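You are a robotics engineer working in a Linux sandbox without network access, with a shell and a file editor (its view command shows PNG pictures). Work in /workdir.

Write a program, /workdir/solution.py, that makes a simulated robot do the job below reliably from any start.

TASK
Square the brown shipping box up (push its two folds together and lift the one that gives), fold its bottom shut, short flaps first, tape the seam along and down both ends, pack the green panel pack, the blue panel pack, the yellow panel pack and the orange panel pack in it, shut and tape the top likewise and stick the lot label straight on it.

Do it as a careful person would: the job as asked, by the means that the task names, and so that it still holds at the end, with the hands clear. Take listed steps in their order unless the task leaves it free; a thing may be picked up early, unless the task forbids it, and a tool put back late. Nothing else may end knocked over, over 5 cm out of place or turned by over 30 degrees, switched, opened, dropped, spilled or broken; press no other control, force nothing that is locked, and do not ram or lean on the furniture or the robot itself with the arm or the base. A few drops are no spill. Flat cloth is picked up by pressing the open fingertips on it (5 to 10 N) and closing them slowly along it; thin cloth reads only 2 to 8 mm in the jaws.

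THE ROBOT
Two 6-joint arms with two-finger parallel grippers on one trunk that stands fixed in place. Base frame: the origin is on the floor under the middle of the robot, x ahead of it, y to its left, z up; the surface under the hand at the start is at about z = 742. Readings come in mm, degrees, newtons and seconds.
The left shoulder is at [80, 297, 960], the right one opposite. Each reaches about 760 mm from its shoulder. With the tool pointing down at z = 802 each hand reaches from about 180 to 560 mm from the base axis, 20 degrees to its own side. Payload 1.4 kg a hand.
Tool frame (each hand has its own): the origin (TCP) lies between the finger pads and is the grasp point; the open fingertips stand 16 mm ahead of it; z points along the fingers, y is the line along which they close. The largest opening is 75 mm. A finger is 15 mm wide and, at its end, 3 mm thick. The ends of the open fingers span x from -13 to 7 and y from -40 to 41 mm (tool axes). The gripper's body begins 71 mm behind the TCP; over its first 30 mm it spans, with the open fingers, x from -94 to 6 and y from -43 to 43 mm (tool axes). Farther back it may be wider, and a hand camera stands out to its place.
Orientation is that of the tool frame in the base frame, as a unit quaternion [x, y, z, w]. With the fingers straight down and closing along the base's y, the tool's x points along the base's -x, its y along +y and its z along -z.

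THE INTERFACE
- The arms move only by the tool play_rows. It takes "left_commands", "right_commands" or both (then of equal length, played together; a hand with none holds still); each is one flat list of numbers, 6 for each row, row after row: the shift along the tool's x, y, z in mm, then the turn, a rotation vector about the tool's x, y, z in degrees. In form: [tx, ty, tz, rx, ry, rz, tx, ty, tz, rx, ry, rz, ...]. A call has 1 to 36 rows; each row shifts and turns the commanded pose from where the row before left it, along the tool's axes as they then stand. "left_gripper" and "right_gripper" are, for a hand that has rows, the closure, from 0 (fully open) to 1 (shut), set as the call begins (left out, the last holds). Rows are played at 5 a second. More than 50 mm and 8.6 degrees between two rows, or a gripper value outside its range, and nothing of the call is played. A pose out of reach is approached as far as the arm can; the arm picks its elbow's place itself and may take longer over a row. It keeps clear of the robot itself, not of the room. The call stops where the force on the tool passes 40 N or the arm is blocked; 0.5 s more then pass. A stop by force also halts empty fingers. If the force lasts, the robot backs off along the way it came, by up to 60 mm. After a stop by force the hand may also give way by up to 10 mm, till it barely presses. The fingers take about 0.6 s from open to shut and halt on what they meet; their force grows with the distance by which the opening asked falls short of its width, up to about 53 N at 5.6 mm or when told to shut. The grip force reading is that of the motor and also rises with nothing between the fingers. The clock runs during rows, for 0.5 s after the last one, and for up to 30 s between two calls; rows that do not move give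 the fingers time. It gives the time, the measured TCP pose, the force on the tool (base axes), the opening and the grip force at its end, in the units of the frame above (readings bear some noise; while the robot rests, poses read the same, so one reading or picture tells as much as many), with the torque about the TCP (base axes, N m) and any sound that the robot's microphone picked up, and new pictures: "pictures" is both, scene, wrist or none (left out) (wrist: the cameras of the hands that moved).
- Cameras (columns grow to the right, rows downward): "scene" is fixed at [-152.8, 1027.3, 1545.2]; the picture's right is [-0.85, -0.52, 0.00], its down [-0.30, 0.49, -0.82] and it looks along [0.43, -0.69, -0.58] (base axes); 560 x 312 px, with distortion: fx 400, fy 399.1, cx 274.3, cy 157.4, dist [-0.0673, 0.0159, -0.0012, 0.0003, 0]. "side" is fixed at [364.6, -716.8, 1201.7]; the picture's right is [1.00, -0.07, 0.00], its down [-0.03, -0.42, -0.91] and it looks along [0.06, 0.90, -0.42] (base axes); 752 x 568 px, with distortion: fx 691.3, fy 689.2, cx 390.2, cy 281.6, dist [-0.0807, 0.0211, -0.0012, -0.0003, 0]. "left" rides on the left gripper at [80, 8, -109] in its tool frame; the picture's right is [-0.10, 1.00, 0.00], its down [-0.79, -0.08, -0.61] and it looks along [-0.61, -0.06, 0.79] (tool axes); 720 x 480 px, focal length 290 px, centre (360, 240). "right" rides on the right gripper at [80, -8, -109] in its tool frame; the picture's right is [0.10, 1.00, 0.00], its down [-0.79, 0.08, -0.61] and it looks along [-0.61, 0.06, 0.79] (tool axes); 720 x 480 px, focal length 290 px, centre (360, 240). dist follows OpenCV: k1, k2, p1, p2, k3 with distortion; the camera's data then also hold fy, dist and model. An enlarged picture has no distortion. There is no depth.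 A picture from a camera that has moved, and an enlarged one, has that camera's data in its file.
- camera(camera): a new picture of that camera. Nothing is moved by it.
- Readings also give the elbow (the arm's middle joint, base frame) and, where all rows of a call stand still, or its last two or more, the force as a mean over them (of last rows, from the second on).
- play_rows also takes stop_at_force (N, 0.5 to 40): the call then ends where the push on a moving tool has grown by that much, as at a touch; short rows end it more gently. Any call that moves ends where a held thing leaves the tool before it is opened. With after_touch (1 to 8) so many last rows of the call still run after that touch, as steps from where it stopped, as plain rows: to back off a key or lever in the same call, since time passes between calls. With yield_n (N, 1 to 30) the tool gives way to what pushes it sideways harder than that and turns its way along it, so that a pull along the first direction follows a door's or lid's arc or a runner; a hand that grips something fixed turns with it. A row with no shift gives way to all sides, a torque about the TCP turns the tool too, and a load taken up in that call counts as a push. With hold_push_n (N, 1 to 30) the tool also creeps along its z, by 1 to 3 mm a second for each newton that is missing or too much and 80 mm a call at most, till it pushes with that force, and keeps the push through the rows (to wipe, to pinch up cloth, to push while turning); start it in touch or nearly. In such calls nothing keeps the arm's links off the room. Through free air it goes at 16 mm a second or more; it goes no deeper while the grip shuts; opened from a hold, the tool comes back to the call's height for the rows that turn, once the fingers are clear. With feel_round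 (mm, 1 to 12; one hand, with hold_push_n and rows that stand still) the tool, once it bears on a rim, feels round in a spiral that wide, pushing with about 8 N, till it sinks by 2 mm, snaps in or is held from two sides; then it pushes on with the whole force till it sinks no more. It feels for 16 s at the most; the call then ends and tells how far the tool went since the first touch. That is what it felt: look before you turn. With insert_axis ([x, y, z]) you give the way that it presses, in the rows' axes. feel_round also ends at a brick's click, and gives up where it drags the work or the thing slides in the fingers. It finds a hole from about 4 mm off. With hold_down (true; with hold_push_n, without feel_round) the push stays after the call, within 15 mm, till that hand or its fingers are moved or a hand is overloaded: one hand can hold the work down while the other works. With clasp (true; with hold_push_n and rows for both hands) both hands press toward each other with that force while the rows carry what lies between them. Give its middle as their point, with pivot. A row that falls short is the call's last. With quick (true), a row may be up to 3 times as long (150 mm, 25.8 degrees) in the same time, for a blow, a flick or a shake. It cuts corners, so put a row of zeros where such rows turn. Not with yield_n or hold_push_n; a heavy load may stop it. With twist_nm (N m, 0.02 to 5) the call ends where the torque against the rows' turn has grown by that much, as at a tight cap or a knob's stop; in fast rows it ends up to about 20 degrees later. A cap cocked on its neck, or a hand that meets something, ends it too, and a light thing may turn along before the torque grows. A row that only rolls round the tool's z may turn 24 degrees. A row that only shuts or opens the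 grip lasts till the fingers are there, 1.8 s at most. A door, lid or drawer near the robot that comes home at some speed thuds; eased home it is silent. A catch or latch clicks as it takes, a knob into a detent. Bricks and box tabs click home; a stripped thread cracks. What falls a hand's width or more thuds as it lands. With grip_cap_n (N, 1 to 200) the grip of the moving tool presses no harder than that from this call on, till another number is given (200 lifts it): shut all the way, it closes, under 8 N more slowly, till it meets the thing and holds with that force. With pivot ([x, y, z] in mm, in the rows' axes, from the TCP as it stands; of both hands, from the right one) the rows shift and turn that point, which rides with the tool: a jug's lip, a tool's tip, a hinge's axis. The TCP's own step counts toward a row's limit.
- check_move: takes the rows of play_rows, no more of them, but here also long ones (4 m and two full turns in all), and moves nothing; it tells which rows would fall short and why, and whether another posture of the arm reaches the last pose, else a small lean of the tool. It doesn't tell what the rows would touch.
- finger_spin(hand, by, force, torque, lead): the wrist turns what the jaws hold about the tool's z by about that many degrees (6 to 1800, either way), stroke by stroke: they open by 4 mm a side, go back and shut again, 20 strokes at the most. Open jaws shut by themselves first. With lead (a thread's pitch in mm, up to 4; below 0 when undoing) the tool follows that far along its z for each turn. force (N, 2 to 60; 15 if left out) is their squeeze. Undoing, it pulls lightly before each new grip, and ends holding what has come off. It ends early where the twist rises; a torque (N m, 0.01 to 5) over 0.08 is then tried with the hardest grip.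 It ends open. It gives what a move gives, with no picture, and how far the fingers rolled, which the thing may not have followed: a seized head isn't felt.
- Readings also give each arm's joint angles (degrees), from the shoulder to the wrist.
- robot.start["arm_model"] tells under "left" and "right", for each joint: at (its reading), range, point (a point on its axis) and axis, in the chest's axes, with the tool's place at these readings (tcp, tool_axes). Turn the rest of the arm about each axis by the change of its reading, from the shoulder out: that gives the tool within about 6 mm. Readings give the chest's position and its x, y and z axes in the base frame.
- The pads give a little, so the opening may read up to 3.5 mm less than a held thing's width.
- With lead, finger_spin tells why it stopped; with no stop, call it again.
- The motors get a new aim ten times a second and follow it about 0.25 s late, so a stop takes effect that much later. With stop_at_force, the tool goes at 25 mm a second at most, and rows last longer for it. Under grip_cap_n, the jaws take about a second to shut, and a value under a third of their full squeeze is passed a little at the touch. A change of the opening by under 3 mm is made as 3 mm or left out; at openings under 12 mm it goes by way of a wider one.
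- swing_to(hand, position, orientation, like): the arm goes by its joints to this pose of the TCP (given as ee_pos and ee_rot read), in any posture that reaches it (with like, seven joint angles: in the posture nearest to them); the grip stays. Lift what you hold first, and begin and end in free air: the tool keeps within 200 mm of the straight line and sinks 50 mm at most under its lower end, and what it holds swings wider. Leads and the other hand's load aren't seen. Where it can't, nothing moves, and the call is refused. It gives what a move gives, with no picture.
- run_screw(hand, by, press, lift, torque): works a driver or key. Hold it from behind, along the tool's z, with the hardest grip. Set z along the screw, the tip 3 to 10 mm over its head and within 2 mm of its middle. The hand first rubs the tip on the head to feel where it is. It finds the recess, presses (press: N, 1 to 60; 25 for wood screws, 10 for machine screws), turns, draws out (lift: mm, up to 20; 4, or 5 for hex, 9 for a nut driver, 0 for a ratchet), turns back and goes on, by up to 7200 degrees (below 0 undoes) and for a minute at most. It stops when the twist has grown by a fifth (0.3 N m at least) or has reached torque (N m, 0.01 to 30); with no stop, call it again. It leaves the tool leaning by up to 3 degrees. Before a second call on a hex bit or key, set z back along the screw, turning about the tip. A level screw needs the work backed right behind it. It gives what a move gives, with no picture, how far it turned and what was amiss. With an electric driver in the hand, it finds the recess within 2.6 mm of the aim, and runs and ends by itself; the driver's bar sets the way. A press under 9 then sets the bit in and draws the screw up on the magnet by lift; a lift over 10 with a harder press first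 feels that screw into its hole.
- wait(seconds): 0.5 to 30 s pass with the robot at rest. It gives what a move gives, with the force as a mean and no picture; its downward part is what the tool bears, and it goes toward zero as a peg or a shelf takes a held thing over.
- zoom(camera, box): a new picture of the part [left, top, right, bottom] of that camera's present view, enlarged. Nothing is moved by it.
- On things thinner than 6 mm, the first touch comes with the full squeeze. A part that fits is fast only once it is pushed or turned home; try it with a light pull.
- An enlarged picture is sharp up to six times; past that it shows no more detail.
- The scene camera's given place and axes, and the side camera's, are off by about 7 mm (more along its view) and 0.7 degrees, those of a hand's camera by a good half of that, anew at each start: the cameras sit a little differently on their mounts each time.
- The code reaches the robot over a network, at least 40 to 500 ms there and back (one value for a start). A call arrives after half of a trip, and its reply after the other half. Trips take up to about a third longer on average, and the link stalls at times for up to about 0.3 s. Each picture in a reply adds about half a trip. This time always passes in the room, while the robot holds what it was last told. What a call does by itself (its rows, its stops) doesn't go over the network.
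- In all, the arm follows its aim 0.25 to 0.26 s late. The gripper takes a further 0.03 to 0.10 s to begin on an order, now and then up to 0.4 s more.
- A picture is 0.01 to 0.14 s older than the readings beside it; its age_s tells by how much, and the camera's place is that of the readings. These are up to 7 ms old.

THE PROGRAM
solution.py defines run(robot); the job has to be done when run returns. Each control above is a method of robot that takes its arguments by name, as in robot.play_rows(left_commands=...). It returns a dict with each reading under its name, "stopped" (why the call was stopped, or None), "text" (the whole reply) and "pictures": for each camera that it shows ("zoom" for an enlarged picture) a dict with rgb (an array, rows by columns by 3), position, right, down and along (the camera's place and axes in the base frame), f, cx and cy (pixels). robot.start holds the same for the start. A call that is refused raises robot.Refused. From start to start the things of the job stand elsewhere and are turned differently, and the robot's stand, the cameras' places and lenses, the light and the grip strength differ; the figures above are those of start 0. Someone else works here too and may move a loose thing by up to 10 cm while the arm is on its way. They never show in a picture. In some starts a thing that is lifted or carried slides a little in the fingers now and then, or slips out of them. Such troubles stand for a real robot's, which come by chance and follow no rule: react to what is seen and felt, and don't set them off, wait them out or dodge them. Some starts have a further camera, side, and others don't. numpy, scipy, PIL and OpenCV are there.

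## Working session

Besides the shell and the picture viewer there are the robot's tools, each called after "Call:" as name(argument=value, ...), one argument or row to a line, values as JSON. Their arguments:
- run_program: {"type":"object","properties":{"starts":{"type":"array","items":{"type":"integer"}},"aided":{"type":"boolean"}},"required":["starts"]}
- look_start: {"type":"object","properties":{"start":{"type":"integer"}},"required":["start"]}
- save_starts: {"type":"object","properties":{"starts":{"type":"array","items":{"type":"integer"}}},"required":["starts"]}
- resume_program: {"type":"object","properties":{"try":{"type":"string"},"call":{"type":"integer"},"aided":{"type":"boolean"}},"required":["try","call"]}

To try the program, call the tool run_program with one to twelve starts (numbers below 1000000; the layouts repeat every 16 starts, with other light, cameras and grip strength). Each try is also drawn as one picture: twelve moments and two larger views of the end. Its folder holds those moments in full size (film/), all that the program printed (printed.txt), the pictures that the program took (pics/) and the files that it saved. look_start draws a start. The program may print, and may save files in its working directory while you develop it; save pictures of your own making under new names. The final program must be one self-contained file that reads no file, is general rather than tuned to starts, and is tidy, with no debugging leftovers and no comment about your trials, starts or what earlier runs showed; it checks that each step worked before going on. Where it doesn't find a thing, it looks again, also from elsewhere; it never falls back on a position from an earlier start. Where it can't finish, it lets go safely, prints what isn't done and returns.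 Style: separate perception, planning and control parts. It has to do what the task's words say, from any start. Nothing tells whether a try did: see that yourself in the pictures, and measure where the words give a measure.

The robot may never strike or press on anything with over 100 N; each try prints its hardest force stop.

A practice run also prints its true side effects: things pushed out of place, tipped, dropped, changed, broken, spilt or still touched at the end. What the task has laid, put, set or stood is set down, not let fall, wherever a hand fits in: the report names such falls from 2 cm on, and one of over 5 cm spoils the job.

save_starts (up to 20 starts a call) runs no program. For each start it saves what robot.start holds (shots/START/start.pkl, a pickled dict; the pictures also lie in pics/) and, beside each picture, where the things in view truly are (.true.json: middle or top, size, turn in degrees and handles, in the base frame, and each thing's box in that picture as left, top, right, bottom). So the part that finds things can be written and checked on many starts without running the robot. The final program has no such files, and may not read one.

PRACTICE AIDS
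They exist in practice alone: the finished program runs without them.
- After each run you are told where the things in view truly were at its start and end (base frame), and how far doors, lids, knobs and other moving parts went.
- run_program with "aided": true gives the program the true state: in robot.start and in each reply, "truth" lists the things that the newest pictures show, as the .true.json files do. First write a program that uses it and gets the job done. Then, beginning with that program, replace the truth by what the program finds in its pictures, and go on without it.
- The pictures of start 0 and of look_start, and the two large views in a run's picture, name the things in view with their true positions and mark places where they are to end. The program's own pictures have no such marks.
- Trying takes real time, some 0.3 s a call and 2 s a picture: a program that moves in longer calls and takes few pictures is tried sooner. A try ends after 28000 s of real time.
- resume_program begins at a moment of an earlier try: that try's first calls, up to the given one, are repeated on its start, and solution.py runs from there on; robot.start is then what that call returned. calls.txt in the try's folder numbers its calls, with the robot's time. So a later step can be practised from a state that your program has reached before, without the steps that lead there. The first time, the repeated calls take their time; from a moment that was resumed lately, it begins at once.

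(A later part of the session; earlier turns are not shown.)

```bash
cd /workdir && cat src/30_view.py src/45_fitting.py build.py dev/harness.py; sed -n 1,200p tools/lib.py
```

```text
# ======================================================================================
# Perception: pictures
# ======================================================================================


class View:
    """A hand camera's picture, placed where that camera truly was; `screens` are spheres that may hide the scene."""

    def __init__(self, picture, arm, q, opening, torques, screens):
        self.rgb, self.arm, self.q, self.opening, self.torques = picture['rgb'], arm, q, opening, torques
        self.f, self.centre = picture['f'], vec(picture['cx'], picture['cy']) - .5
        self.read = Pose(picture['position'], axes(picture['along'], picture['right']))
        self.screens, self.outlines = screens, {}
        self.place()

    def place(self):
        """Applies the arm's present calibration."""
        self.tool = self.arm.correction(self.q, self.torques) @ self.read @ CAMERA_MOUNT[self.arm.hand].inv()
        self.pose = self.tool @ self.arm.mount()

    def project(self, points):
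        """Pixels and depths of points."""
        d = (np.asarray(points, float) - self.pose.p) @ self.pose.R
        return self.centre + self.f * d[..., :2] / np.maximum(d[..., 2:], 1), d[..., 2]

    def rays(self, pixels):
        xy = (np.asarray(pixels, float) - self.centre) / self.f
        d = np.concatenate([xy, np.ones_like(xy[..., :1])], -1) @ self.pose.R.T
        return d / np.linalg.norm(d, axis=-1, keepdims=True)

    def sample(self, image, points):
        """An image's values at the places where these points show; 0 outside the picture."""
        pixels, depths = self.project(points)
        return map_coordinates(image, np.moveaxis(pixels, -1, 0)[::-1], np.float32, order=1) * (depths > 20)

    @cached_property
    def clear(self):
        """Mask of the pixels that the robot itself does not cover."""
        mask = np.ones(self.rgb.shape[:2], np.uint8)
        finger = np.array([(11, -2, 19), (11, 7, 19), (-14, -2, 19), (-14, 7, 19),
                           (-94, -2, -66), (9, -2, -66), (9, 26, -66), (-94, 26, -66)]) + EY * self.opening / 2
        for part in (finger, finger * (1, -1, 1), cuboid((106, 104, 65), (-43, 0, -92.5))):
            pixels = self.project(self.tool @ part)[0]
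            cv2.fillConvexPoly(mask, cv2.convexHull(np.clip(pixels, -9000, 9000).astype(np.int32)), 0)
        offsets = self.screens[:, :3] - self.pose.p
        tangents = np.sqrt(np.maximum((offsets ** 2).sum(1) - (self.screens[:, 3] + 8) ** 2, 0))
        pixels = np.dstack(np.meshgrid(np.arange(3, mask.shape[1], 6), np.arange(3, mask.shape[0], 6)))
        return mask * cv2.resize((self.rays(pixels) @ offsets.T < tangents).all(2).astype(np.uint8), mask.shape[::-1])

    @cached_property
    def tints(self):
        """Logarithms of red over green, of green over blue, and of green over the gripper's grey."""
        light = np.log(cv2.GaussianBlur(self.rgb, (3, 3), .6) / self.arm.grey + .07).astype(np.float32)
        return light[..., 0] - light[..., 1], light[..., 1] - light[..., 2], light[..., 1]

    @cached_property
    def masks(self):
        """The pixels of each colour."""
        a, b, light = self.tints
        table = (a < -.22) & (b > -.02) & (b < .4)
        neutral = (np.abs(a) < .14) & (np.abs(b) < .15)
        masks = {'table': table, 'grey': neutral & (light < 1.05), 'white': neutral & (light >= 1.05),
                 'green': table & (light > np.median(light[table]) + .17) if table.any() else table,
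                 'card': (a > .07) & (a < .34) & (b > .17) & (b < .56), 'red': (a > .55) & (b < .4),
                 'orange': (a > .28) & (a < .85) & (b >= .5), 'yellow': (a > -.2) & (a <= .28) & (b >= .56),
                 'blue': (a < -.3) & (b < -.17), 'dark': (light < -.9) | neutral & (light < 0)}
        masks = {name: mask.astype(np.uint8) for name, mask in masks.items()}
        masks['card'] = cv2.morphologyEx(masks['card'], cv2.MORPH_CLOSE, np.ones((3, 3)))
        labels = cv2.morphologyEx(masks['white'], cv2.MORPH_CLOSE, np.ones((3, 3)))
        cv2.drawContours(masks['white'], cv2.findContours(labels, cv2.RETR_EXTERNAL, cv2.CHAIN_APPROX_NONE)[0], -1, 1, -1)
        return {name: cv2.medianBlur(mask, 3) for name, mask in masks.items()}

    def known(self, colour):
        """Mask of the pixels that tell whether a thing of this colour is there, and not behind another."""
        hiding = ('red', 'orange', 'yellow', 'blue') if colour == 'card' else ('card',) if colour in PACK_COLOURS else ()
        hidden = sum((self.masks[name] for name in hiding), np.zeros_like(self.clear))
        return self.clear * (cv2.dilate(cv2.erode(hidden, np.ones((3, 3))), np.ones((7, 7))) == 0)

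    def outline(self, colour):
        """Each pixel's distance outside this colour's outline, and the mask of the pixels that count."""
        if colour not in self.outlines:
            mask, known = self.masks[colour], self.known(colour)
            outside, inside = (np.minimum(cv2.distanceTransform(1 - side * known, cv2.DIST_L2, 5), 500) for side in (mask, 1 - mask))
            distance = cv2.GaussianBlur(outside - inside + mask - np.float32(.5), (3, 3), .8)
            self.outlines[colour] = distance, cv2.erode(known, np.ones((7, 7)), borderValue=0)
        return self.outlines[colour]


# ======================================================================================
# Perception: fitting shapes to coloured outlines
# ======================================================================================

ON_TABLE = vec(60, 60, 1.5, 0, 0, 30)       # how far a thing may have shifted and turned, in its own axes
IN_FINGERS = vec(12, 1, 6, 1, 8, 1)
OUTLINE_TOLERANCE = 3.0


class Sighting:
    """A fitted pose and joints, the share and length of the outline that agree with them, and their uncertainty."""

    def __init__(self, pose, joints, share, length, doubt):
        self.pose, self.joints, self.share, self.length, self.doubt = pose, joints, share, length, doubt

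    def sound(self, share=.6, doubt=3.0):
        return self.share >= share and self.doubt <= doubt


def outline_samples(view, parts, known):
    """Points on the visible outline of a union of convex parts: their weights on the corners, and the mm that each stands for."""
    pixels, depths = view.project(np.vstack(parts))
    starts = np.cumsum([0] + [len(part) for part in parts])
    hulls = [start + cv2.convexHull(pixels[start:end].astype(np.float32), returnPoints=False)[:, 0]
             for start, end in zip(starts, starts[1:]) if depths[start:end].min() > 10]
    covered = np.zeros_like(known)
    weights, lengths = [np.zeros((0, len(pixels)))], []
    for hull in hulls:
        cv2.fillConvexPoly(covered, np.round(np.clip(pixels[hull], -9000, 9000)).astype(np.int32), 1)
        for i, j in zip(hull, np.roll(hull, 1)):
            length = np.linalg.norm(pixels[i] - pixels[j]) * np.sqrt(depths[i] * depths[j]) / view.f
            count = int(np.clip(length / 7, 1, 16))
            part = (np.arange(count) + .5) / count
            weights.append(np.zeros((count, len(pixels))))
            weights[-1][:, i], weights[-1][:, j] = part, 1 - part
            lengths += [length / count] * count
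    weights = np.vstack(weights)
    seen = view.sample(known * (1 - cv2.erode(covered, np.ones((5, 5)))), weights @ np.vstack(parts)) > .9
    return weights[seen], np.array(lengths)[seen]


def fit_shape(shape, views, guess, spread=ON_TABLE, scales=(25, 15, 8, 5, 3, 2, 1.5, 1.5)):
    """Moves a shape from a guessed pose until its outlines lie on those in the views."""
    spreads = np.r_[spread, shape.spreads]
    basis = np.diag(spreads)[spreads > 0]

    def placed(state):
        change = state @ basis
        pose, joints = guess @ Pose(change[:3], from_rotvec(change[3:6])), shape.joints + change[6:]
        return pose, joints, {colour: [pose @ part for part in parts] for colour, parts in shape.layers(*joints).items()}

    state, probe = np.zeros(len(basis)), np.diag(.4 / spreads[spreads > 0])
    for scale in scales:
        variants = [placed(state + change)[2] for change in np.vstack([0 * state, probe])]
        misses, lengths = [], []
        for colour, parts in variants[0].items():
            corners = np.array([np.vstack(variant[colour]) for variant in variants])
            for view in views:
                distance, known = view.outline(colour)
                weights, length = outline_samples(view, parts, known)
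                misses.append(view.sample(distance, weights @ corners) * view.project(weights @ corners[0])[1] / view.f)
                lengths.append(length)
        misses, lengths = np.hstack(misses), np.concatenate(lengths)
        slopes = (misses[1:] - misses[0]) / np.diag(probe)[:, None]
        weighted = slopes * lengths / 30 / (1 + (misses[0] / scale) ** 2) ** 2 / (scale / 1.5) ** 2
        covariance = np.linalg.inv(weighted @ slopes.T + np.eye(len(state)))
        state = state - covariance @ (weighted @ misses[0] + state)
    agreeing = lengths @ (np.abs(misses[0]) < OUTLINE_TOLERANCE)
    doubt = np.sqrt(np.diag(basis.T @ covariance @ basis)[:6].max())
    return Sighting(*placed(state)[:2], agreeing / max(lengths.sum(), 1), agreeing, doubt)


class Chart:
    """A top view of the table's reachable part, as a grid of cells."""

    CELL, ORIGIN, CELLS = 4.0, vec(80, -900), (200, 450)

    @classmethod
    def points(cls, z):
        cells = np.moveaxis(np.indices(cls.CELLS), 0, -1)
        return np.dstack([cls.ORIGIN + cls.CELL * cells, np.full(cls.CELLS, z)])

    @classmethod
    def votes(cls, views, colour, z):
        """For each cell at this height, from -1 to 1, how far the views agree that it has this colour."""
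        points = cls.points(z)
        total, count = 0, .3
        for view in views:
            known = view.known(colour)
            total += view.sample(known * (2 * view.masks[colour].astype(np.float32) - 1), points)
            count += view.sample(known, points)
        return total / count


def likely_poses(shape, views, z, yaws, count=3):
    """The places on the table where a shape's top view matches the colours best."""
    layers = shape.layers(*shape.joints)
    reach = int(max(np.linalg.norm(np.vstack(parts)[:, :2], axis=1).max() for parts in layers.values()) / Chart.CELL) + 5
    scores = np.zeros((len(yaws),) + Chart.CELLS, np.float32)
    for colour, parts in layers.items():
        votes = Chart.votes(views, colour, z + parts[0][:, 2].max())
        for score, yaw in zip(scores, yaws):
            inside = np.zeros((2 * reach + 1,) * 2, np.float32)
            for part in parts:
                cells = (flat_pose((0, 0, 0), yaw) @ part)[:, 1::-1] / Chart.CELL + reach
                cv2.fillConvexPoly(inside, cv2.convexHull(np.round(cells).astype(np.int32)), 1)
            rim = cv2.dilate(inside, np.ones((7, 7))) - inside
            score += cv2.filter2D(votes, -1, inside / inside.sum() - rim / rim.sum(), borderType=cv2.BORDER_CONSTANT)
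    poses = []
    for _ in range(count):
        k, i, j = np.unravel_index(scores.argmax(), scores.shape)
        poses.append(flat_pose((*(Chart.ORIGIN + Chart.CELL * vec(i, j)), z), yaws[k]))
        scores[:, max(i - 6, 0):i + 7, max(j - 6, 0):j + 7] = -9
    return poses


def best_sighting(sightings):
    return max(sightings, key=lambda s: s.share * min(1, 3 / s.doubt) * s.length ** .2)


def search_shape(shape, views, z, yaws):
    """Finds a shape anywhere on the table."""
    return best_sighting([fit_shape(shape, views, pose) for pose in likely_poses(shape, views, z, yaws)])


#!/usr/bin/env python3
# build.py final | [RUN_START:CALL | RUN_START@STEP ...] [first=N] [last=N] [extra files]
import sys,glob,pickle,os
src=''.join(open(f).read() for f in sorted(glob.glob('/workdir/src/*.py')))
out=os.environ.get('OUT','/workdir/solution.py')
if sys.argv[1:]!=['final']:
    opt=dict(first=None,last=99); R=None; extra=''
    for a in sys.argv[1:]:
        if '=' in a: opt[a.split('=')[0]]=int(a.split('=')[1])
        elif a.endswith('.py'): extra+=open(a).read()
        else:
            run,k=a.replace('@',':').split(':'); run,_,st=run.partition('_'); d=glob.glob(f'/workdir/runs/{int(run):03d}_start{st or "*"}')[0]
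            log=pickle.load(open(d+'/log.pkl','rb'))
            e=[x for x in log if (any(s.startswith(f'STEP {k} ') for s in x['say']) or x is log[-1] if '@' in a else x['n']==int(k))][0]
            R=dict(n=e['n'],truth=e['truth'],job=e['job'],step=e['step'],read={k:v for k,v in e.items() if k.startswith(('left','right','time','stopped'))})
            print('resume',os.path.basename(d),'call',e['n'],'step',e['step'])
    src+='\nimport pickle\nRESUME=pickle.loads(%r)\nFIRST,LAST=%r,%r\n'%(pickle.dumps(R),opt['first'],opt['last'])+open('/workdir/dev/harness.py').read()+extra
compile(src,'solution.py','exec'); open(out,'w').write(src)


# ---------------------------------------------------------------- development harness
import pickle, time, traceback, io, sys, zlib
np.set_printoptions(precision=1, suppress=True, linewidth=200)
class _P(pickle.Pickler):
    def persistent_id(s,o):
        if isinstance(o,Spy): return '<robot>'
        if isinstance(o,dict) and 'left_ee_pos' in o: return '<reading>'
        if isinstance(o,View): return '<view>'
        n=getattr(o,'__name__',None) if callable(o) else None
        return n if n and globals().get(n) is o else None
def freeze(o):
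    f=io.BytesIO(); _P(f).dump(o); return zlib.compress(f.getvalue())
def thaw(b,spy=None,reading=None):
    class U(pickle.Unpickler):
        def persistent_load(s,n): return spy if n=='<robot>' else reading if n=='<reading>' else None if n=='<view>' else globals()[n]
    return U(io.BytesIO(zlib.decompress(b))).load()
class Spy:
    def __init__(s,robot):
        s.r=robot; s.start=robot.start; s.Refused=robot.Refused; s.n=0; s.log=[]; s.truth={}; s.cpu=time.process_time(); s.job=None
        if RESUME: s.n=RESUME['n']; s.truth=RESUME['truth']
        s.note(robot.start,'start',{})
    def note(s,r,what,kw):
        for t in r.get('truth') or []:
            k=t['name'].replace('brown shipping ','')
            if s.truth.get(k)!=t: s.truth[k]=t
        e={k:v for k,v in {**(s.job.rig.reading if s.job and what in('camera','zoom') else {}),**r}.items() if k not in('truth','pictures','text','arm_model') and 'chest' not in k}
        f=sys._getframe(); where=[]
        while f:
            if f.f_globals is globals() and f.f_code.co_name not in('note','f','run','persist','play','follow','move','sweep','<lambda>','w','<module>','<listcomp>'): where.append(f.f_code.co_name)
            f=f.f_back
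        e.update(n=s.n,what=what,truth=dict(s.truth),fresh=[t['name'].replace('brown shipping ','') for t in r.get('truth') or []],args={k:(len(v)//6 if 'commands' in k else v) for k,v in kw.items()},where=where[::-1],say=[],views=[])
        s.log.append(e)
    def snap(s):
        if s.job: s.log[-1].update(job=freeze(s.job),step=s.step)
    def __getattr__(s,name):
        def f(**kw):
            cpu=time.process_time()-s.cpu
            if 'job' not in s.log[-1]: s.snap()
            r=getattr(s.r,name)(**kw); s.n+=1; s.note(r,name,kw); s.log[-1]['cpu']=cpu; s.cpu=time.process_time()
            return r
        return f
def say(*a): SPY.log[-1]['say'].append(' '.join(str(round(x,2) if isinstance(x,float) else x) for x in a))
def _tap(owner,name,after):
    old=owner[name] if isinstance(owner,dict) else getattr(owner,name)
    def w(*a,**k):
        r=old(*a,**k); after(r,*a,**k); return r
    owner.__setitem__(name,w) if isinstance(owner,dict) else setattr(owner,name,w)
def _keep(r,v,picture,arm,q,opening,torques=0,screens=()):
    if type(SPY.r).__name__=='Mock': return
    jpg=cv2.imencode('.jpg',v.rgb,[cv2.IMWRITE_JPEG_QUALITY,93,cv2.IMWRITE_JPEG_SAMPLING_FACTOR,cv2.IMWRITE_JPEG_SAMPLING_FACTOR_444])[1]
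    SPY.log[-1]['views'].append(dict(picture=dict(picture,rgb=jpg),hand=arm.hand,q=q,opening=opening,torques=torques,screens=np.float32(screens)))
def _print(*a): say('PRINT',*a); sys.stdout.write('[%d] %s\n'%(SPY.n,' '.join(map(str,a))[:130]))
def run(robot):
    global SPY, print
    SPY=spy=Spy(robot); print=_print
    _tap(View,'__init__',_keep)
    if robot.start.get('truth'): _tap(Rig,'look',lambda r,*a:spy.step and spy.camera(camera='scene'))
    _tap(globals(),'recognise',lambda r,t,*a,**k:say('see',t.name,*((r[1].pose.p,round(r[1].pose.yaw,1),r[1].joints,'share',float(r[1].share),'doubt',float(r[1].doubt)) if r else('NOT FOUND',))))
    _tap(globals(),'fit_shape',lambda r,*a,**k:sys._getframe(2).f_code.co_name.startswith(('confirm','check')) and say('conf',r.pose.p,round(r.pose.yaw,1),r.joints,'share',float(r.share),'doubt',float(r.doubt)))
    _tap(globals(),'need',lambda r,c,score,what,*a:say('need',what,float(score)))
    _tap(Rig,'overshoot',lambda r,g,h:say('overshoot',h,float(r)))
    _tap(Worker,'check_load',lambda r,w,h:say('load',r.grip.p,to_rotvec(r.grip.R@DOWN.T)))
    job=thaw(RESUME['job'],spy,dict(RESUME['read'],text='')) if RESUME else Job(spy)
    spy.job=job; steps=job.steps(); spy.step=FIRST if FIRST is not None else RESUME['step'] if RESUME else 0
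    try:
        if 'main' in globals(): return main(job)
        while spy.step<min(len(steps),LAST+1):
            say('STEP',spy.step,steps[spy.step][0]); spy.snap()
            job.persist(steps[spy.step][1]); spy.step+=1
        spy.snap()
        if spy.step==len(steps): job.finish()
        print('reached step',spy.step,'t',job.rig.reading['time'])
    except Exception as e:
        say(traceback.format_exc()[-1500:] if not isinstance(e,Failure) else '')
        print('EXC step',spy.step,repr(e)[:100]); print([f'{f.name}:{f.lineno}' for f in traceback.extract_tb(e.__traceback__)][-5:])
        if type(robot).__name__=='Mock' and not isinstance(e,Failure): raise
    finally:
        if 'job' not in spy.log[-1]: spy.snap()
        pickle.dump(spy.log,open('log.pkl','wb'))
# offline helpers: exec the src modules, load logs, build Views
import glob,pickle,sys,os,json,time
for _f in sorted(glob.glob('/workdir/src/*.py')): exec(compile(open(_f).read(),_f,'exec'))
np.set_printoptions(precision=1, suppress=True, linewidth=200)
from PIL import Image
def load(run,start='*'):
    return pickle.load(open(glob.glob(f'/workdir/runs/{int(run):03d}_start{start}')[0]+'/log.pkl','rb'))
def arms_of(errors):
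    arms={h:Arm(h) for h in HANDS}
    for h in HANDS: arms[h].errors=np.array(errors[h],float)
    return arms
def views_of(log,arms=None):
    """{call: View} for hand pictures and their zooms"""
    arms=arms or arms_of(log[-1]['errors']); out={}; last=None
    for k,e in enumerate(log):
        if 'left_joint angles' in e: last=e
        elif last is None: last=e['read']
        for c,p in (e.get('pictures') or {}).items():
            h=c if c in HANDS else None
            if c=='zoom':
                h=[h for h in HANDS if np.linalg.norm(np.array(p['position'])-last[h+'_ee_pos'])<150]; h=h[0] if h else None
            if h: out[(e.get('n',k),c)]=View(p,arms[h],np.array(last[h+'_joint angles'])[[0,1,3,4,5,6]],last[h+'_width'])
    for a in arms.values():
        g=[v.rgb[400:450,200:500].mean((0,1)) for (n,c),v in out.items() if v.arm is a and c!='zoom']
        if g: a.grey=np.mean(g,0)
    return out
def ortho(view,frame,xr,yr,res=.5):
    xs=np.arange(*xr,res); ys=np.arange(yr[1],yr[0],-res); X,Y=np.meshgrid(xs,ys)
    px,d=view.project(frame@np.stack([X,Y,0*X],-1)); px[d<5]=-10
    return cv2.remap(view.rgb,px.astype(np.float32),None,cv2.INTER_LINEAR)
def grid(img,xr,yr,res=.5,step=20):
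    img=img.copy()
    for x in range(int(np.ceil(xr[0]/step))*step,int(xr[1]),step):
        c=int((x-xr[0])/res); img[::3,c]=(0,255,255); cv2.putText(img,str(x),(c+1,10),0,.33,(255,255,0))
    for y in range(int(np.ceil(yr[0]/step))*step,int(yr[1]),step):
        r=int((yr[1]-y)/res)-1; img[r,::3]=(0,255,255); cv2.putText(img,str(y),(0,r-1),0,.33,(255,255,0))
    return img
def sheet(imgs,cols,out='/workdir/view/m.png',w=None):
    if w: imgs=[cv2.resize(i,(w,int(i.shape[0]*w/i.shape[1])),interpolation=cv2.INTER_AREA) for i in imgs]
    imgs=[np.dstack([i]*3) if i.ndim==2 else i for i in imgs]
    H=max(i.shape[0] for i in imgs); W=max(i.shape[1] for i in imgs); rows=-(-len(imgs)//cols)
    M=np.zeros((H*rows,W*cols,3),np.uint8)
    for k,i in enumerate(imgs): M[H*(k//cols):H*(k//cols)+i.shape[0],W*(k%cols):W*(k%cols)+i.shape[1]]=i
    Image.fromarray(M).save(out)
def triangulate(pairs):
    A=np.zeros((3,3)); b=np.zeros(3)
    for v,px in pairs:
        d=v.rays(px); P=np.eye(3)-np.outer(d,d); A+=P; b+=P@v.pose.p
    p=np.linalg.solve(A,b); return p,[round(float(np.linalg.norm(v.project(p)[0]-px)),1) for v,px in pairs]
def draw(view,shape,s,img=None,col=(255,0,255)):
    img=view.rgb.copy() if img is None else img
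    for parts in shape.layers(*s.joints).values():
        for p in parts:
            px,d=view.project(s.pose@p)
            if d.min()>10: cv2.polylines(img,[cv2.convexHull(np.round(px*8).astype(np.int32))],True,col,1,cv2.LINE_AA,3)
    return img
MC=dict(table=(0,70,40),grey=(110,110,110),green=(0,255,0),card=(200,160,110),red=(255,0,0),orange=(255,128,0),yellow=(255,255,0),blue=(0,80,255),white=(255,255,255))
def classes(v):
    im=np.zeros_like(v.rgb)
    for k,c in MC.items(): im[v.masks[k]>0]=c
    im[v.clear==0]//=3; return im
import io,zlib
class Spy: pass
def thaw(b,reading=None):
    class U(pickle.Unpickler):
        def persistent_load(s,n): return reading if n=='<reading>' else None if n[0]=='<' else globals()[n]
    return U(io.BytesIO(zlib.decompress(b))).load()
def entry(log,n): return [e for e in log if e['n']==n][0] if n>=0 else log[n]
def job_at(log,n): e=entry(log,n); return thaw(e['job'],e)
def pics(log,lo=0,hi=9999,arms=None):
    """new-style log -> list of Views (with .n, .truth)"""
    arms=arms or job_at(log,-1).rig.arms; out=[]
    for e in log:
        for v in e['views'] if lo<=e['n']<=hi else ():
            out.append(View(dict(v['picture'],rgb=cv2.imdecode(v['picture']['rgb'],1)),arms[v['hand']],v['q'],v['opening'],v['torques'],v['screens'].astype(float))); out[-1].n=e['n']; out[-1].truth=e['truth']
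    return out
def tagged(v,img=None):
    img=(v.rgb if img is None else img).copy(); cv2.putText(img,'%d %s'%(v.n,v.arm.hand[0]),(5,470),0,1,(255,255,0),2); return img
```

```bash
cd /workdir && ./build.py last=3 && ls runs | tail -8 && df -h . | tail -1
```

```text
067_start39
067_start40
068_start41
068_start42
068_start43
068_start44
068_start46
069_start46
/dev/vda        252G  5.2G   77G   7% /
```

Call:
run_program(
  starts=[57,58,59,62],
  aided=true,
)

```text
start 57: the program ran to its end; ended at 405 s after 186 calls; force stops 0; side effects: none; picture: runs/070_start57/film.png
truly, at the start (base frame, mm): brown shipping box middle [378.0, 112.0, 744.0], turned -79.0 degrees; green panel pack middle [377.0, 298.0, 760.0], turned 1.0 degrees; brown shipping box inside top [334.0, 104.0, 820.0], turned -79.0 degrees; blue panel pack middle [230.0, 365.0, 760.0], turned -111.0 degrees; yellow panel pack middle [317.0, -217.0, 761.0], turned 102.0 degrees; orange panel pack middle [486.0, -202.0, 761.0], turned 139.0 degrees; lot label middle [366.0, 445.0, 815.0], turned -122.0 degrees; brown shipping box back bottom flap middle [318.0, -51.0, 753.0], turned to 0.0 degrees (shut 90.0, open 0.0); brown shipping box right bottom flap middle [328.0, -85.0, 746.0], turned to -0.0 degrees (shut 90.0, open 0.0); brown shipping box back wall middle [405.0, -35.0, 753.0], turned to 178.0 degrees (shut 90.0, open 0.0); brown shipping box front bottom flap middle [290.0, 96.0, 744.0], turned to 0.0 degrees (shut 90.0, open 0.0); brown shipping box right wall middle [412.0, -70.0, 746.0], turned to 2.0 degrees (shut 90.0, open 0.0); brown shipping box left bottom flap middle [288.0, 131.0, 750.0], turned to 0.0 degrees (shut 90.0, open 0.0);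 brown shipping box left wall middle [371.0, 147.0, 750.0], turned to 2.0 degrees (shut 90.0, open 0.0); label feeder middle [398.0, 425.0, 777.0], turned -122.0 degrees; brown shipping box back top flap middle [492.0, -19.0, 753.0], turned to 0.0 degrees (shut 90.0, open 0.0)
truly, at the end (base frame, mm): brown shipping box middle [340.0, -1.0, 868.0], turned -85.0 degrees; green panel pack middle [377.0, 298.0, 760.0], turned 1.0 degrees; brown shipping box inside top [416.0, 6.0, 913.0], turned -85.0 degrees; blue panel pack middle [230.0, 365.0, 760.0], turned -111.0 degrees; yellow panel pack middle [262.0, -260.0, 760.0], turned 101.0 degrees; orange panel pack middle [401.0, -459.0, 760.0], turned 155.0 degrees; lot label middle [366.0, 445.0, 815.0], turned -122.0 degrees; brown shipping box front bottom flap middle [368.0, 1.0, 944.0], turned to 48.6 degrees (shut 90.0, open 0.0); brown shipping box left bottom flap middle [409.0, 76.0, 913.0], turned to 93.2 degrees (shut 90.0, open 0.0); brown shipping box right bottom flap middle [425.0, -71.0, 913.0], turned to 93.2 degrees (shut 90.0, open 0.0); brown shipping box back bottom flap middle [464.0, 4.0, 943.0], turned to 50.8 degrees (shut 90.0, open 0.0); brown shipping box left wall middle [407.0, 114.0, 868.0], turned to 87.7 degrees (shut 90.0, open 0.0); brown shipping box right wall middle [427.0, -109.0, 868.0], turned to 87.7 degrees (shut 90.0, open 0.0); brown shipping box back wall middle [493.0, 7.0, 868.0], turned to 92.3 degrees (shut 90.0, open 0.0); brown shipping box left top flap middle [407.0, 114.0, 784.0], turned to 0.0 degrees (shut 90.0, open 0.0); brown shipping box right top flap middle [426.0, -109.0, 784.0], turned to -0.0 degrees (shut 90.0, open 0.0)
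truly, parts that move: brown shipping box back bottom flap turns from 90 (shut) to 0 (open) degrees: 0 at the start, 0 to 90.4 on the way, 50.8 at the end; brown shipping box right bottom flap turns from 90 (shut) to 0 (open) degrees: -0 at the start, -0 to 170.5 on the way, 93.2 at the end; brown shipping box back wall turns from 90 (shut) to 0 (open) degrees: 178 at the start, 45 to 178 on the way, 92.3 at the end; brown shipping box front bottom flap turns from 90 (shut) to 0 (open) degrees: 0 at the start, 0 to 90.4 on the way, 48.6 at the end; brown shipping box right wall turns from 90 (shut) to 0 (open) degrees: 2 at the start, 2 to 135 on the way, 87.7 at the end; brown shipping box left bottom flap turns from 90 (shut) to 0 (open) degrees: 0 at the start, 0 to 170.2 on the way, 93.2 at the end; brown shipping box left wall turns from 90 (shut) to 0 (open) degrees: 2 at the start, 2 to 135 on the way, 87.7 at the end; brown shipping box back top flap turns from 90 (shut) to 0 (open) degrees: 0 at the start, 0 to 6 on the way, 3.8 at the end
[186] reached step 4 t 403.8

start 58: the program ran to its end; ended at 439 s after 215 calls; force stops 0; side effects: none; picture: runs/070_start58/film.png
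truly, at the start (base frame, mm): brown shipping box middle [486.0, 90.0, 744.0], turned -81.0 degrees; green panel pack middle [336.0, 258.0, 761.0], turned 88.0 degrees; brown shipping box inside top [442.0, 83.0, 820.0], turned -81.0 degrees; blue panel pack middle [649.0, 292.0, 760.0], turned 0.0 degrees; yellow panel pack middle [384.0, -229.0, 761.0], turned -80.0 degrees; orange panel pack middle [565.0, -235.0, 760.0], turned 22.0 degrees; lot label middle [537.0, 397.0, 815.0], turned -48.0 degrees; brown shipping box left bottom flap middle [396.0, 112.0, 750.0], turned to 0.0 degrees (shut 90.0, open 0.0); brown shipping box front bottom flap middle [398.0, 77.0, 744.0], turned to 0.0 degrees (shut 90.0, open 0.0); brown shipping box left wall middle [480.0, 125.0, 750.0], turned to 2.0 degrees (shut 90.0, open 0.0); brown shipping box back bottom flap middle [421.0, -71.0, 753.0], turned to 0.0 degrees (shut 90.0, open 0.0); brown shipping box right bottom flap middle [430.0, -106.0, 746.0], turned to -0.0 degrees (shut 90.0, open 0.0); brown shipping box left top flap middle [564.0, 138.0, 750.0], turned to 0.0 degrees (shut 90.0, open 0.0); brown shipping box back wall middle [509.0, -58.0, 753.0], turned to 178.0 degrees (shut 90.0, open 0.0); brown shipping box right wall middle [514.0, -93.0, 746.0], turned to 2.0 degrees (shut 90.0, open 0.0); brown shipping box front top flap middle [573.0, 104.0, 744.0], turned to 0.0 degrees (shut 90.0, open 0.0)
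truly, at the end (base frame, mm): brown shipping box middle [345.0, -6.0, 868.0], turned -80.0 degrees; green panel pack middle [336.0, 258.0, 761.0], turned 88.0 degrees; brown shipping box inside top [421.0, 7.0, 913.0], turned -80.0 degrees; blue panel pack middle [649.0, 292.0, 760.0], turned 0.0 degrees; yellow panel pack middle [364.0, -276.0, 760.0], turned -87.0 degrees; orange panel pack middle [565.0, -235.0, 760.0], turned 22.0 degrees; lot label middle [537.0, 397.0, 815.0], turned -48.0 degrees; brown shipping box front bottom flap middle [373.0, -1.0, 944.0], turned to 48.8 degrees (shut 90.0, open 0.0); brown shipping box left bottom flap middle [407.0, 76.0, 913.0], turned to 92.6 degrees (shut 90.0, open 0.0); brown shipping box right bottom flap middle [435.0, -69.0, 913.0], turned to 92.9 degrees (shut 90.0, open 0.0); brown shipping box back bottom flap middle [468.0, 8.0, 943.0], turned to 50.4 degrees (shut 90.0, open 0.0); brown shipping box left wall middle [403.0, 114.0, 868.0], turned to 87.4 degrees (shut 90.0, open 0.0); brown shipping box right wall middle [440.0, -107.0, 868.0], turned to 87.4 degrees (shut 90.0, open 0.0); brown shipping box back wall middle [497.0, 13.0, 868.0], turned to 92.6 degrees (shut 90.0, open 0.0); brown shipping box left top flap middle [403.0, 114.0, 784.0], turned to -0.0 degrees (shut 90.0, open 0.0); brown shipping box right top flap middle [440.0, -106.0, 784.0], turned to 0.3 degrees (shut 90.0, open 0.0)
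truly, parts that move: brown shipping box left bottom flap turns from 90 (shut) to 0 (open) degrees: 0 at the start, 0 to 168.8 on the way, 92.6 at the end; brown shipping box front bottom flap turns from 90 (shut) to 0 (open) degrees: 0 at the start, -1.5 to 90.4 on the way, 48.8 at the end; brown shipping box left wall turns from 90 (shut) to 0 (open) degrees: 2 at the start, 2 to 135 on the way, 87.4 at the end; brown shipping box back bottom flap turns from 90 (shut) to 0 (open) degrees: 0 at the start, -1.5 to 90.4 on the way, 50.4 at the end; brown shipping box right bottom flap turns from 90 (shut) to 0 (open) degrees: -0 at the start, -0 to 169.6 on the way, 92.9 at the end; brown shipping box left top flap turns from 90 (shut) to 0 (open) degrees: 0 at the start, 0 to 0 on the way, -0 at the end; brown shipping box back wall turns from 90 (shut) to 0 (open) degrees: 178 at the start, 45 to 178 on the way, 92.6 at the end; brown shipping box right wall turns from 90 (shut) to 0 (open) degrees: 2 at the start, 2 to 135 on the way, 87.4 at the end
[82] Trying again: a move was stopped in row 7 (right hand): the held thing left the tool.
[215] reached step 4 t 437.7

start 59: the program ran to its end; ended at 473 s after 193 calls; force stops 0; side effects: none; picture: runs/070_start59/film.png
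truly, at the start (base frame, mm): brown shipping box middle [466.0, 58.0, 744.0], turned -82.0 degrees; green panel pack middle [588.0, 227.0, 761.0], turned 160.0 degrees; brown shipping box inside top [421.0, 51.0, 820.0], turned -82.0 degrees; blue panel pack middle [382.0, 225.0, 761.0], turned -95.0 degrees; yellow panel pack middle [414.0, -270.0, 761.0], turned -153.0 degrees; orange panel pack middle [543.0, -287.0, 760.0], turned 8.0 degrees; lot label middle [452.0, 391.0, 815.0], turned -83.0 degrees; brown shipping box back bottom flap middle [399.0, -103.0, 753.0], turned to 0.0 degrees (shut 90.0, open 0.0); brown shipping box right bottom flap middle [407.0, -137.0, 746.0], turned to -0.0 degrees (shut 90.0, open 0.0); brown shipping box left bottom flap middle [377.0, 81.0, 750.0], turned to 0.0 degrees (shut 90.0, open 0.0); brown shipping box back wall middle [487.0, -91.0, 753.0], turned to 178.0 degrees (shut 90.0, open 0.0); brown shipping box front bottom flap middle [378.0, 45.0, 744.0], turned to 0.0 degrees (shut 90.0, open 0.0); brown shipping box right wall middle [492.0, -126.0, 746.0], turned to 2.0 degrees (shut 90.0, open 0.0); label feeder middle [490.0, 396.0, 777.0], turned -83.0 degrees; brown shipping box left wall middle [461.0, 93.0, 750.0], turned to 2.0 degrees (shut 90.0, open 0.0); brown shipping box left top flap middle [545.0, 104.0, 750.0], turned to 0.0 degrees (shut 90.0, open 0.0)
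truly, at the end (base frame, mm): brown shipping box middle [375.0, -24.0, 868.0], turned -81.0 degrees; green panel pack middle [588.0, 227.0, 761.0], turned 160.0 degrees; brown shipping box inside top [451.0, -12.0, 913.0], turned -81.0 degrees; blue panel pack middle [382.0, 225.0, 761.0], turned -95.0 degrees; yellow panel pack middle [402.0, -338.0, 760.0], turned 173.0 degrees; orange panel pack middle [543.0, -287.0, 760.0], turned 8.0 degrees; lot label middle [452.0, 391.0, 815.0], turned -83.0 degrees; brown shipping box front bottom flap middle [404.0, -20.0, 944.0], turned to 48.8 degrees (shut 90.0, open 0.0); brown shipping box left bottom flap middle [439.0, 57.0, 913.0], turned to 94.0 degrees (shut 90.0, open 0.0); brown shipping box back bottom flap middle [500.0, -11.0, 944.0], turned to 48.7 degrees (shut 90.0, open 0.0); brown shipping box right bottom flap middle [465.0, -88.0, 912.0], turned to 94.2 degrees (shut 90.0, open 0.0); brown shipping box left wall middle [434.0, 95.0, 868.0], turned to 87.4 degrees (shut 90.0, open 0.0); brown shipping box right wall middle [469.0, -126.0, 868.0], turned to 87.4 degrees (shut 90.0, open 0.0); brown shipping box back wall middle [528.0, -7.0, 868.0], turned to 92.6 degrees (shut 90.0, open 0.0); brown shipping box left top flap middle [434.0, 95.0, 784.0], turned to -0.0 degrees (shut 90.0, open 0.0); brown shipping box front top flap middle [376.0, -24.0, 780.0], turned to 0.9 degrees (shut 90.0, open 0.0)
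truly, parts that move: brown shipping box back bottom flap turns from 90 (shut) to 0 (open) degrees: 0 at the start, 0 to 90.4 on the way, 48.7 at the end; brown shipping box right bottom flap turns from 90 (shut) to 0 (open) degrees: -0 at the start, -0 to 170.2 on the way, 94.2 at the end; brown shipping box left bottom flap turns from 90 (shut) to 0 (open) degrees: 0 at the start, 0 to 170.6 on the way, 94 at the end; brown shipping box back wall turns from 90 (shut) to 0 (open) degrees: 178 at the start, 45 to 178 on the way, 92.6 at the end; brown shipping box front bottom flap turns from 90 (shut) to 0 (open) degrees: 0 at the start, 0 to 90.4 on the way, 48.8 at the end; brown shipping box right wall turns from 90 (shut) to 0 (open) degrees: 2 at the start, 2 to 135 on the way, 87.4 at the end; brown shipping box left wall turns from 90 (shut) to 0 (open) degrees: 2 at the start, 2 to 135 on the way, 87.4 at the end; brown shipping box left top flap turns from 90 (shut) to 0 (open) degrees: 0 at the start, 0 to 0 on the way, -0 at the end
[173] Trying again: a long flap has not stayed folded.
[193] reached step 4 t 471.5

start 62: the program ran to its end; ended at 393 s after 188 calls; force stops 0; side effects: none; picture: runs/070_start62/film.png
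truly, at the start (base frame, mm): brown shipping box middle [438.0, -23.0, 744.0], turned -88.0 degrees; green panel pack middle [441.0, 373.0, 760.0], turned -5.0 degrees; brown shipping box inside top [393.0, -24.0, 820.0], turned -88.0 degrees; blue panel pack middle [459.0, 195.0, 760.0], turned 31.0 degrees; yellow panel pack middle [414.0, -341.0, 760.0], turned -29.0 degrees; orange panel pack middle [530.0, -349.0, 760.0], turned -29.0 degrees; lot label middle [544.0, 323.0, 815.0], turned -84.0 degrees; brown shipping box back bottom flap middle [354.0, -175.0, 753.0], turned to 0.0 degrees (shut 90.0, open 0.0); brown shipping box front bottom flap middle [349.0, -25.0, 744.0], turned to 0.0 degrees (shut 90.0, open 0.0); brown shipping box right bottom flap middle [359.0, -210.0, 746.0], turned to -0.0 degrees (shut 90.0, open 0.0); brown shipping box left bottom flap middle [352.0, 10.0, 750.0], turned to 0.0 degrees (shut 90.0, open 0.0); brown shipping box back wall middle [443.0, -172.0, 753.0], turned to 178.0 degrees (shut 90.0, open 0.0); brown shipping box right wall middle [444.0, -208.0, 746.0], turned to 2.0 degrees (shut 90.0, open 0.0); brown shipping box left wall middle [437.0, 12.0, 750.0], turned to 2.0 degrees (shut 90.0, open 0.0); brown shipping box back top flap middle [532.0, -170.0, 753.0], turned to 0.0 degrees (shut 90.0, open 0.0); brown shipping box front top flap middle [527.0, -20.0, 744.0], turned to 0.0 degrees (shut 90.0, open 0.0)
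truly, at the end (base frame, mm): brown shipping box middle [377.0, -6.0, 868.0], turned -76.0 degrees; green panel pack middle [441.0, 373.0, 760.0], turned -5.0 degrees; brown shipping box inside top [452.0, 12.0, 913.0], turned -76.0 degrees; blue panel pack middle [364.0, 241.0, 760.0], turned 34.0 degrees; yellow panel pack middle [414.0, -341.0, 760.0], turned -29.0 degrees; orange panel pack middle [530.0, -349.0, 760.0], turned -29.0 degrees; lot label middle [544.0, 323.0, 815.0], turned -84.0 degrees; brown shipping box left wall middle [426.0, 118.0, 868.0], turned to 87.4 degrees (shut 90.0, open 0.0); brown shipping box left bottom flap middle [433.0, 80.0, 913.0], turned to 93.5 degrees (shut 90.0, open 0.0); brown shipping box front bottom flap middle [391.0, -3.0, 954.0], turned to 22.6 degrees (shut 90.0, open 0.0); brown shipping box right bottom flap middle [472.0, -62.0, 913.0], turned to 93.0 degrees (shut 90.0, open 0.0); brown shipping box right wall middle [479.0, -100.0, 868.0], turned to 87.4 degrees (shut 90.0, open 0.0); brown shipping box left top flap middle [426.0, 118.0, 784.0], turned to 0.0 degrees (shut 90.0, open 0.0); brown shipping box back bottom flap middle [506.0, 19.0, 950.0], turned to 36.6 degrees (shut 90.0, open 0.0); brown shipping box front top flap middle [376.0, -7.0, 780.0], turned to -1.2 degrees (shut 90.0, open 0.0); brown shipping box right top flap middle [479.0, -100.0, 784.0], turned to -0.1 degrees (shut 90.0, open 0.0)
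truly, parts that move: brown shipping box back bottom flap turns from 90 (shut) to 0 (open) degrees: 0 at the start, 0 to 53.8 on the way, 36.6 at the end; brown shipping box front bottom flap turns from 90 (shut) to 0 (open) degrees: 0 at the start, 0 to 44 on the way, 22.6 at the end; brown shipping box right bottom flap turns from 90 (shut) to 0 (open) degrees: -0 at the start, -0 to 169.6 on the way, 93 at the end; brown shipping box left bottom flap turns from 90 (shut) to 0 (open) degrees: 0 at the start, 0 to 170.5 on the way, 93.5 at the end; brown shipping box back wall turns from 90 (shut) to 0 (open) degrees: 178 at the start, 45 to 178 on the way, 92.6 at the end; brown shipping box right wall turns from 90 (shut) to 0 (open) degrees: 2 at the start, 2 to 135 on the way, 87.4 at the end; brown shipping box left wall turns from 90 (shut) to 0 (open) degrees: 2 at the start, 2 to 135 on the way, 87.4 at the end; brown shipping box back top flap turns from 90 (shut) to 0 (open) degrees: 0 at the start, 0 to 3.7 on the way, 3.7 at the end
[188] EXC step 3 Failure('the box is not to be seen')
[188] ['persist:1661', 'fold_bottom:2039', 'let_flaps_go:2026', 'see_box:1744', 'find:1729']
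```

```bash
cd /workdir && cat tools/tr.py | head -40; python3 tools/tr.py 70 62 @3 @4 -h -t box | cut -c1-220 | tail -60
```

```text
#!/usr/bin/env python3
# tr.py RUN START [from [to]] [-a] [-t name,name]: trace of a run (RUN 0 = dry); default only calls with news
import sys,glob,pickle,numpy as np
a=[x for x in sys.argv[1:]]; allc='-a' in a; names=[]
if '-t' in a: i=a.index('-t'); names=a[i+1].split(','); del a[i:i+2]
hands='-h' in a
a=[x for x in a if x[0]!='-']
d=glob.glob(('/tmp/dry' if int(a[0])==0 else '/workdir/runs')+f'/{int(a[0]):03d}_start{a[1]}')[0]; L=pickle.load(open(d+'/log.pkl','rb'))
def num(x,end=0):
    if x[0]!='@': return int(x)
    return next((e['n'] for e in L if any(s.startswith(f'STEP {int(x[1:])+end} ') for s in e['say'])),9999)
lo=num(a[2]) if len(a)>2 else 0; hi=num(a[3],1) if len(a)>3 else 9999
def box(T):
    if 'box' not in T: return ''
    g=lambda n:'%.0f'%T['box '+n]['now'] if 'box '+n in T else '?'
    b=T['box']; o='box(%.0f,%.0f,%.0f)y%.0f t%.0f'%(*b['centre'],b['yaw'],b['tilt'])
    if 'box back wall' in T and b['tilt']>45: o='mid(%.0f,%.0f,%.0f)y%.0f t%.0f'%(*(np.add(b['centre'],T['box back wall']['centre'])/2),b['yaw'],b['tilt'])
    return o+' w'+g('right wall')+' B'+'/'.join(g(s+' bottom flap') for s in('left','right','front','back'))+' T'+'/'.join(g(s+' top flap') for s in('left','right','front','back'))
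def thing(T,n): return ' '.join('%s(%.0f,%.0f,%.0f)y%.0f t%.0f'%(n,*(t.get('handles') or [t['centre']])[0],t['yaw'],t['tilt']) for k,t in T.items() if n in k and 'yaw' in t and 'centre' in t)
last=None
_p=print; _n=[0]
def print(*x):
    _n[0]+=1
    if _n[0]>70: _p('...'); sys.exit()
    _p(' '.join(map(str,x))[:190])
for e in L:
    if not lo<=e['n']<=hi: continue
    st=' '.join(box(e['truth']) if n=='box' else thing(e['truth'],n) for n in names or ['box'])
    snd=[f'{k}:{str(v)[:70]}' for k,v in e.items() if 'sound' in k or 'reach' in k or k=='stopped' and v]
    say=[s for s in e['say'] if allc or not s.startswith('need look')]
    if allc or st!=last or snd or say or e.get('cpu',0)>8:
        h=' '.join('%s%s F%s w%s'%(k[0],np.round(e[k+'_ee_pos']).astype(int).tolist(),np.round(e[k+'_force']).astype(int).tolist(),e[k+'_width']) for k in('left','right') if k+'_commands' in e['args']).replace(', ',',') if hands else ''
        print(e['n'],'%.0fs'%e.get('time',0),'>'.join(e['where'][-3:]),''.join(k[0].upper() for k in e['args'] if 'commands' in k),'cpu%.0f'%e['cpu'] if e.get('cpu',0)>2 else '',h,st if st!=last else '',*snd)
        if say: print('      ',' | '.join(s.replace('overshoot ','ov ') for s in say)) if len(say)<3 else [print('      ',s) for s in say]
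    last=st
108 258s stand_up>see_box>watch_box    mid(411,4,868)y-89 t90 w89 B-0/-0/0/-0 T0/-0/0/0
       see box [410.6  -3.2 917.7] -89.4 [ 0.1 -3.  -2.6  7.4 -2.9] share 0.99 doubt 1.03 | STEP 3 fold the bottom shut
112 262s fold_bottom>see_box>watch_box    
       see box [411.4  -3.5 917.4] -89.7 [ 0.3 -3.2 -2.7 10.  -2.9] share 0.99 doubt 0.98
116 271s fold_bottom>confirm_box    
       conf [411.5  -0.8 919.5] -89.6 [ 1.3 -3.3 -5.1  1.9 -1.3] share 1.0 doubt 0.82
117 278s fold_bottom>crease LR  l[407,94,893] F[-1,-4,1] w0.0 r[412,-109,884] F[0,4,1] w0.0 mid(411,1,868)y-89 t90 w88 B170/170/0/-0 T0/-0/0/0
118 283s fold_bottom>crease LR  l[407,102,1026] F[-1,-1,-2] w0.0 r[412,-108,1018] F[1,0,1] w0.0 mid(411,1,868)y-89 t90 w88 B94/93/0/-0 T0/-0/0/0
122 290s fold_bottom>see_box>watch_box    
       see box [410.5  -6.  917.6] -89.2 [ 0.5 85.  85.   4.9 -2.6] share 0.97 doubt 0.91
127 303s fold_bottom>fold_long LR  l[498,10,993] F[2,0,0] w0.0 r[330,-27,979] F[-2,0,-2] w0.0 mid(412,2,868)y-87 t90 w87 B94/93/1/1 T0/-0/0/-0
128 306s fold_bottom>fold_long LR  l[474,12,992] F[5,2,2] w0.0 r[352,-28,978] F[-8,-1,1] w0.0 mid(414,2,868)y-83 t90 w87 B94/93/13/15 T0/-0/0/0
       ov left 0.99 | ov right 0.43
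129 307s fold_bottom>fold_long LR  l[470,12,991] F[9,1,3] w0.0 r[356,-26,975] F[-7,-2,5] w0.0 mid(414,2,868)y-83 t90 w87 B94/93/17/18 T0/-0/0/0
       ov left -7.93 | ov right -8.75
130 308s fold_bottom>fold_long LR  l[467,11,990] F[6,1,4] w0.0 r[357,-26,972] F[-7,-1,5] w0.0 mid(414,2,868)y-83 t90 w87 B94/93/20/20 T0/-0/0/0
       ov left -10.45 | ov right -10.22
131 310s fold_bottom>fold_long LR  l[457,10,985] F[8,0,6] w0.0 r[365,-25,968] F[-8,1,4] w0.0 mid(414,2,868)y-83 t90 w87 B94/93/30/33 T0/-0/0/0
       ov left -1.79 | ov right -4.06
132 311s fold_bottom>fold_long LR  l[443,10,973] F[3,1,4] w0.0 r[373,-24,962] F[-8,1,3] w0.0 mid(414,2,868)y-83 t90 w88 B94/93/43/54 T0/-0/0/0
       ov left 7.07 | ov right -2.65
133 312s fold_bottom>fold_long LR  l[417,16,948] F[5,0,6] w0.0 r[386,-30,949] F[-4,1,4] w0.0 mid(442,8,868)y-77 t90 w87 B94/93/37/37 T0/-0/-1/0
       ov left 24.21 | ov right 6.62
134 314s fold_bottom>fold_long LR  l[430,16,949] F[1,0,6] w0.0 r[375,-32,928] F[-4,-2,7] w0.0 mid(445,8,868)y-77 t90 w88 B94/93/42/37 T0/-0/-3/4
       ov left -2.07 | ov right 6.35
135 316s fold_bottom>fold_long LR  l[432,17,947] F[2,3,8] w0.0 r[374,-25,927] F[-2,0,10] w0.0 mid(445,8,868)y-77 t90 w88 B94/93/44/37 T0/-0/-3/4
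136 322s fold_bottom>let_flaps_go LR  l[441,72,1022] F[2,0,0] w0.0 r[378,-85,1010] F[-1,0,0] w0.0 mid(452,9,868)y-76 t90 w87 B94/93/23/37 T0/-0/-1/4
140 327s let_flaps_go>see_box>watch_box    
       see box NOT FOUND
164 360s see_box>find>look_around    
       see box NOT FOUND
188 392s see_box>find>look_around    
       see box NOT FOUND
       
       PRINT EXC step 3 Failure('the box is not to be seen')
       PRINT ['persist:1661', 'fold_bottom:2039', 'let_flaps_go:2026', 'see_box:1744', 'find:1729']
```

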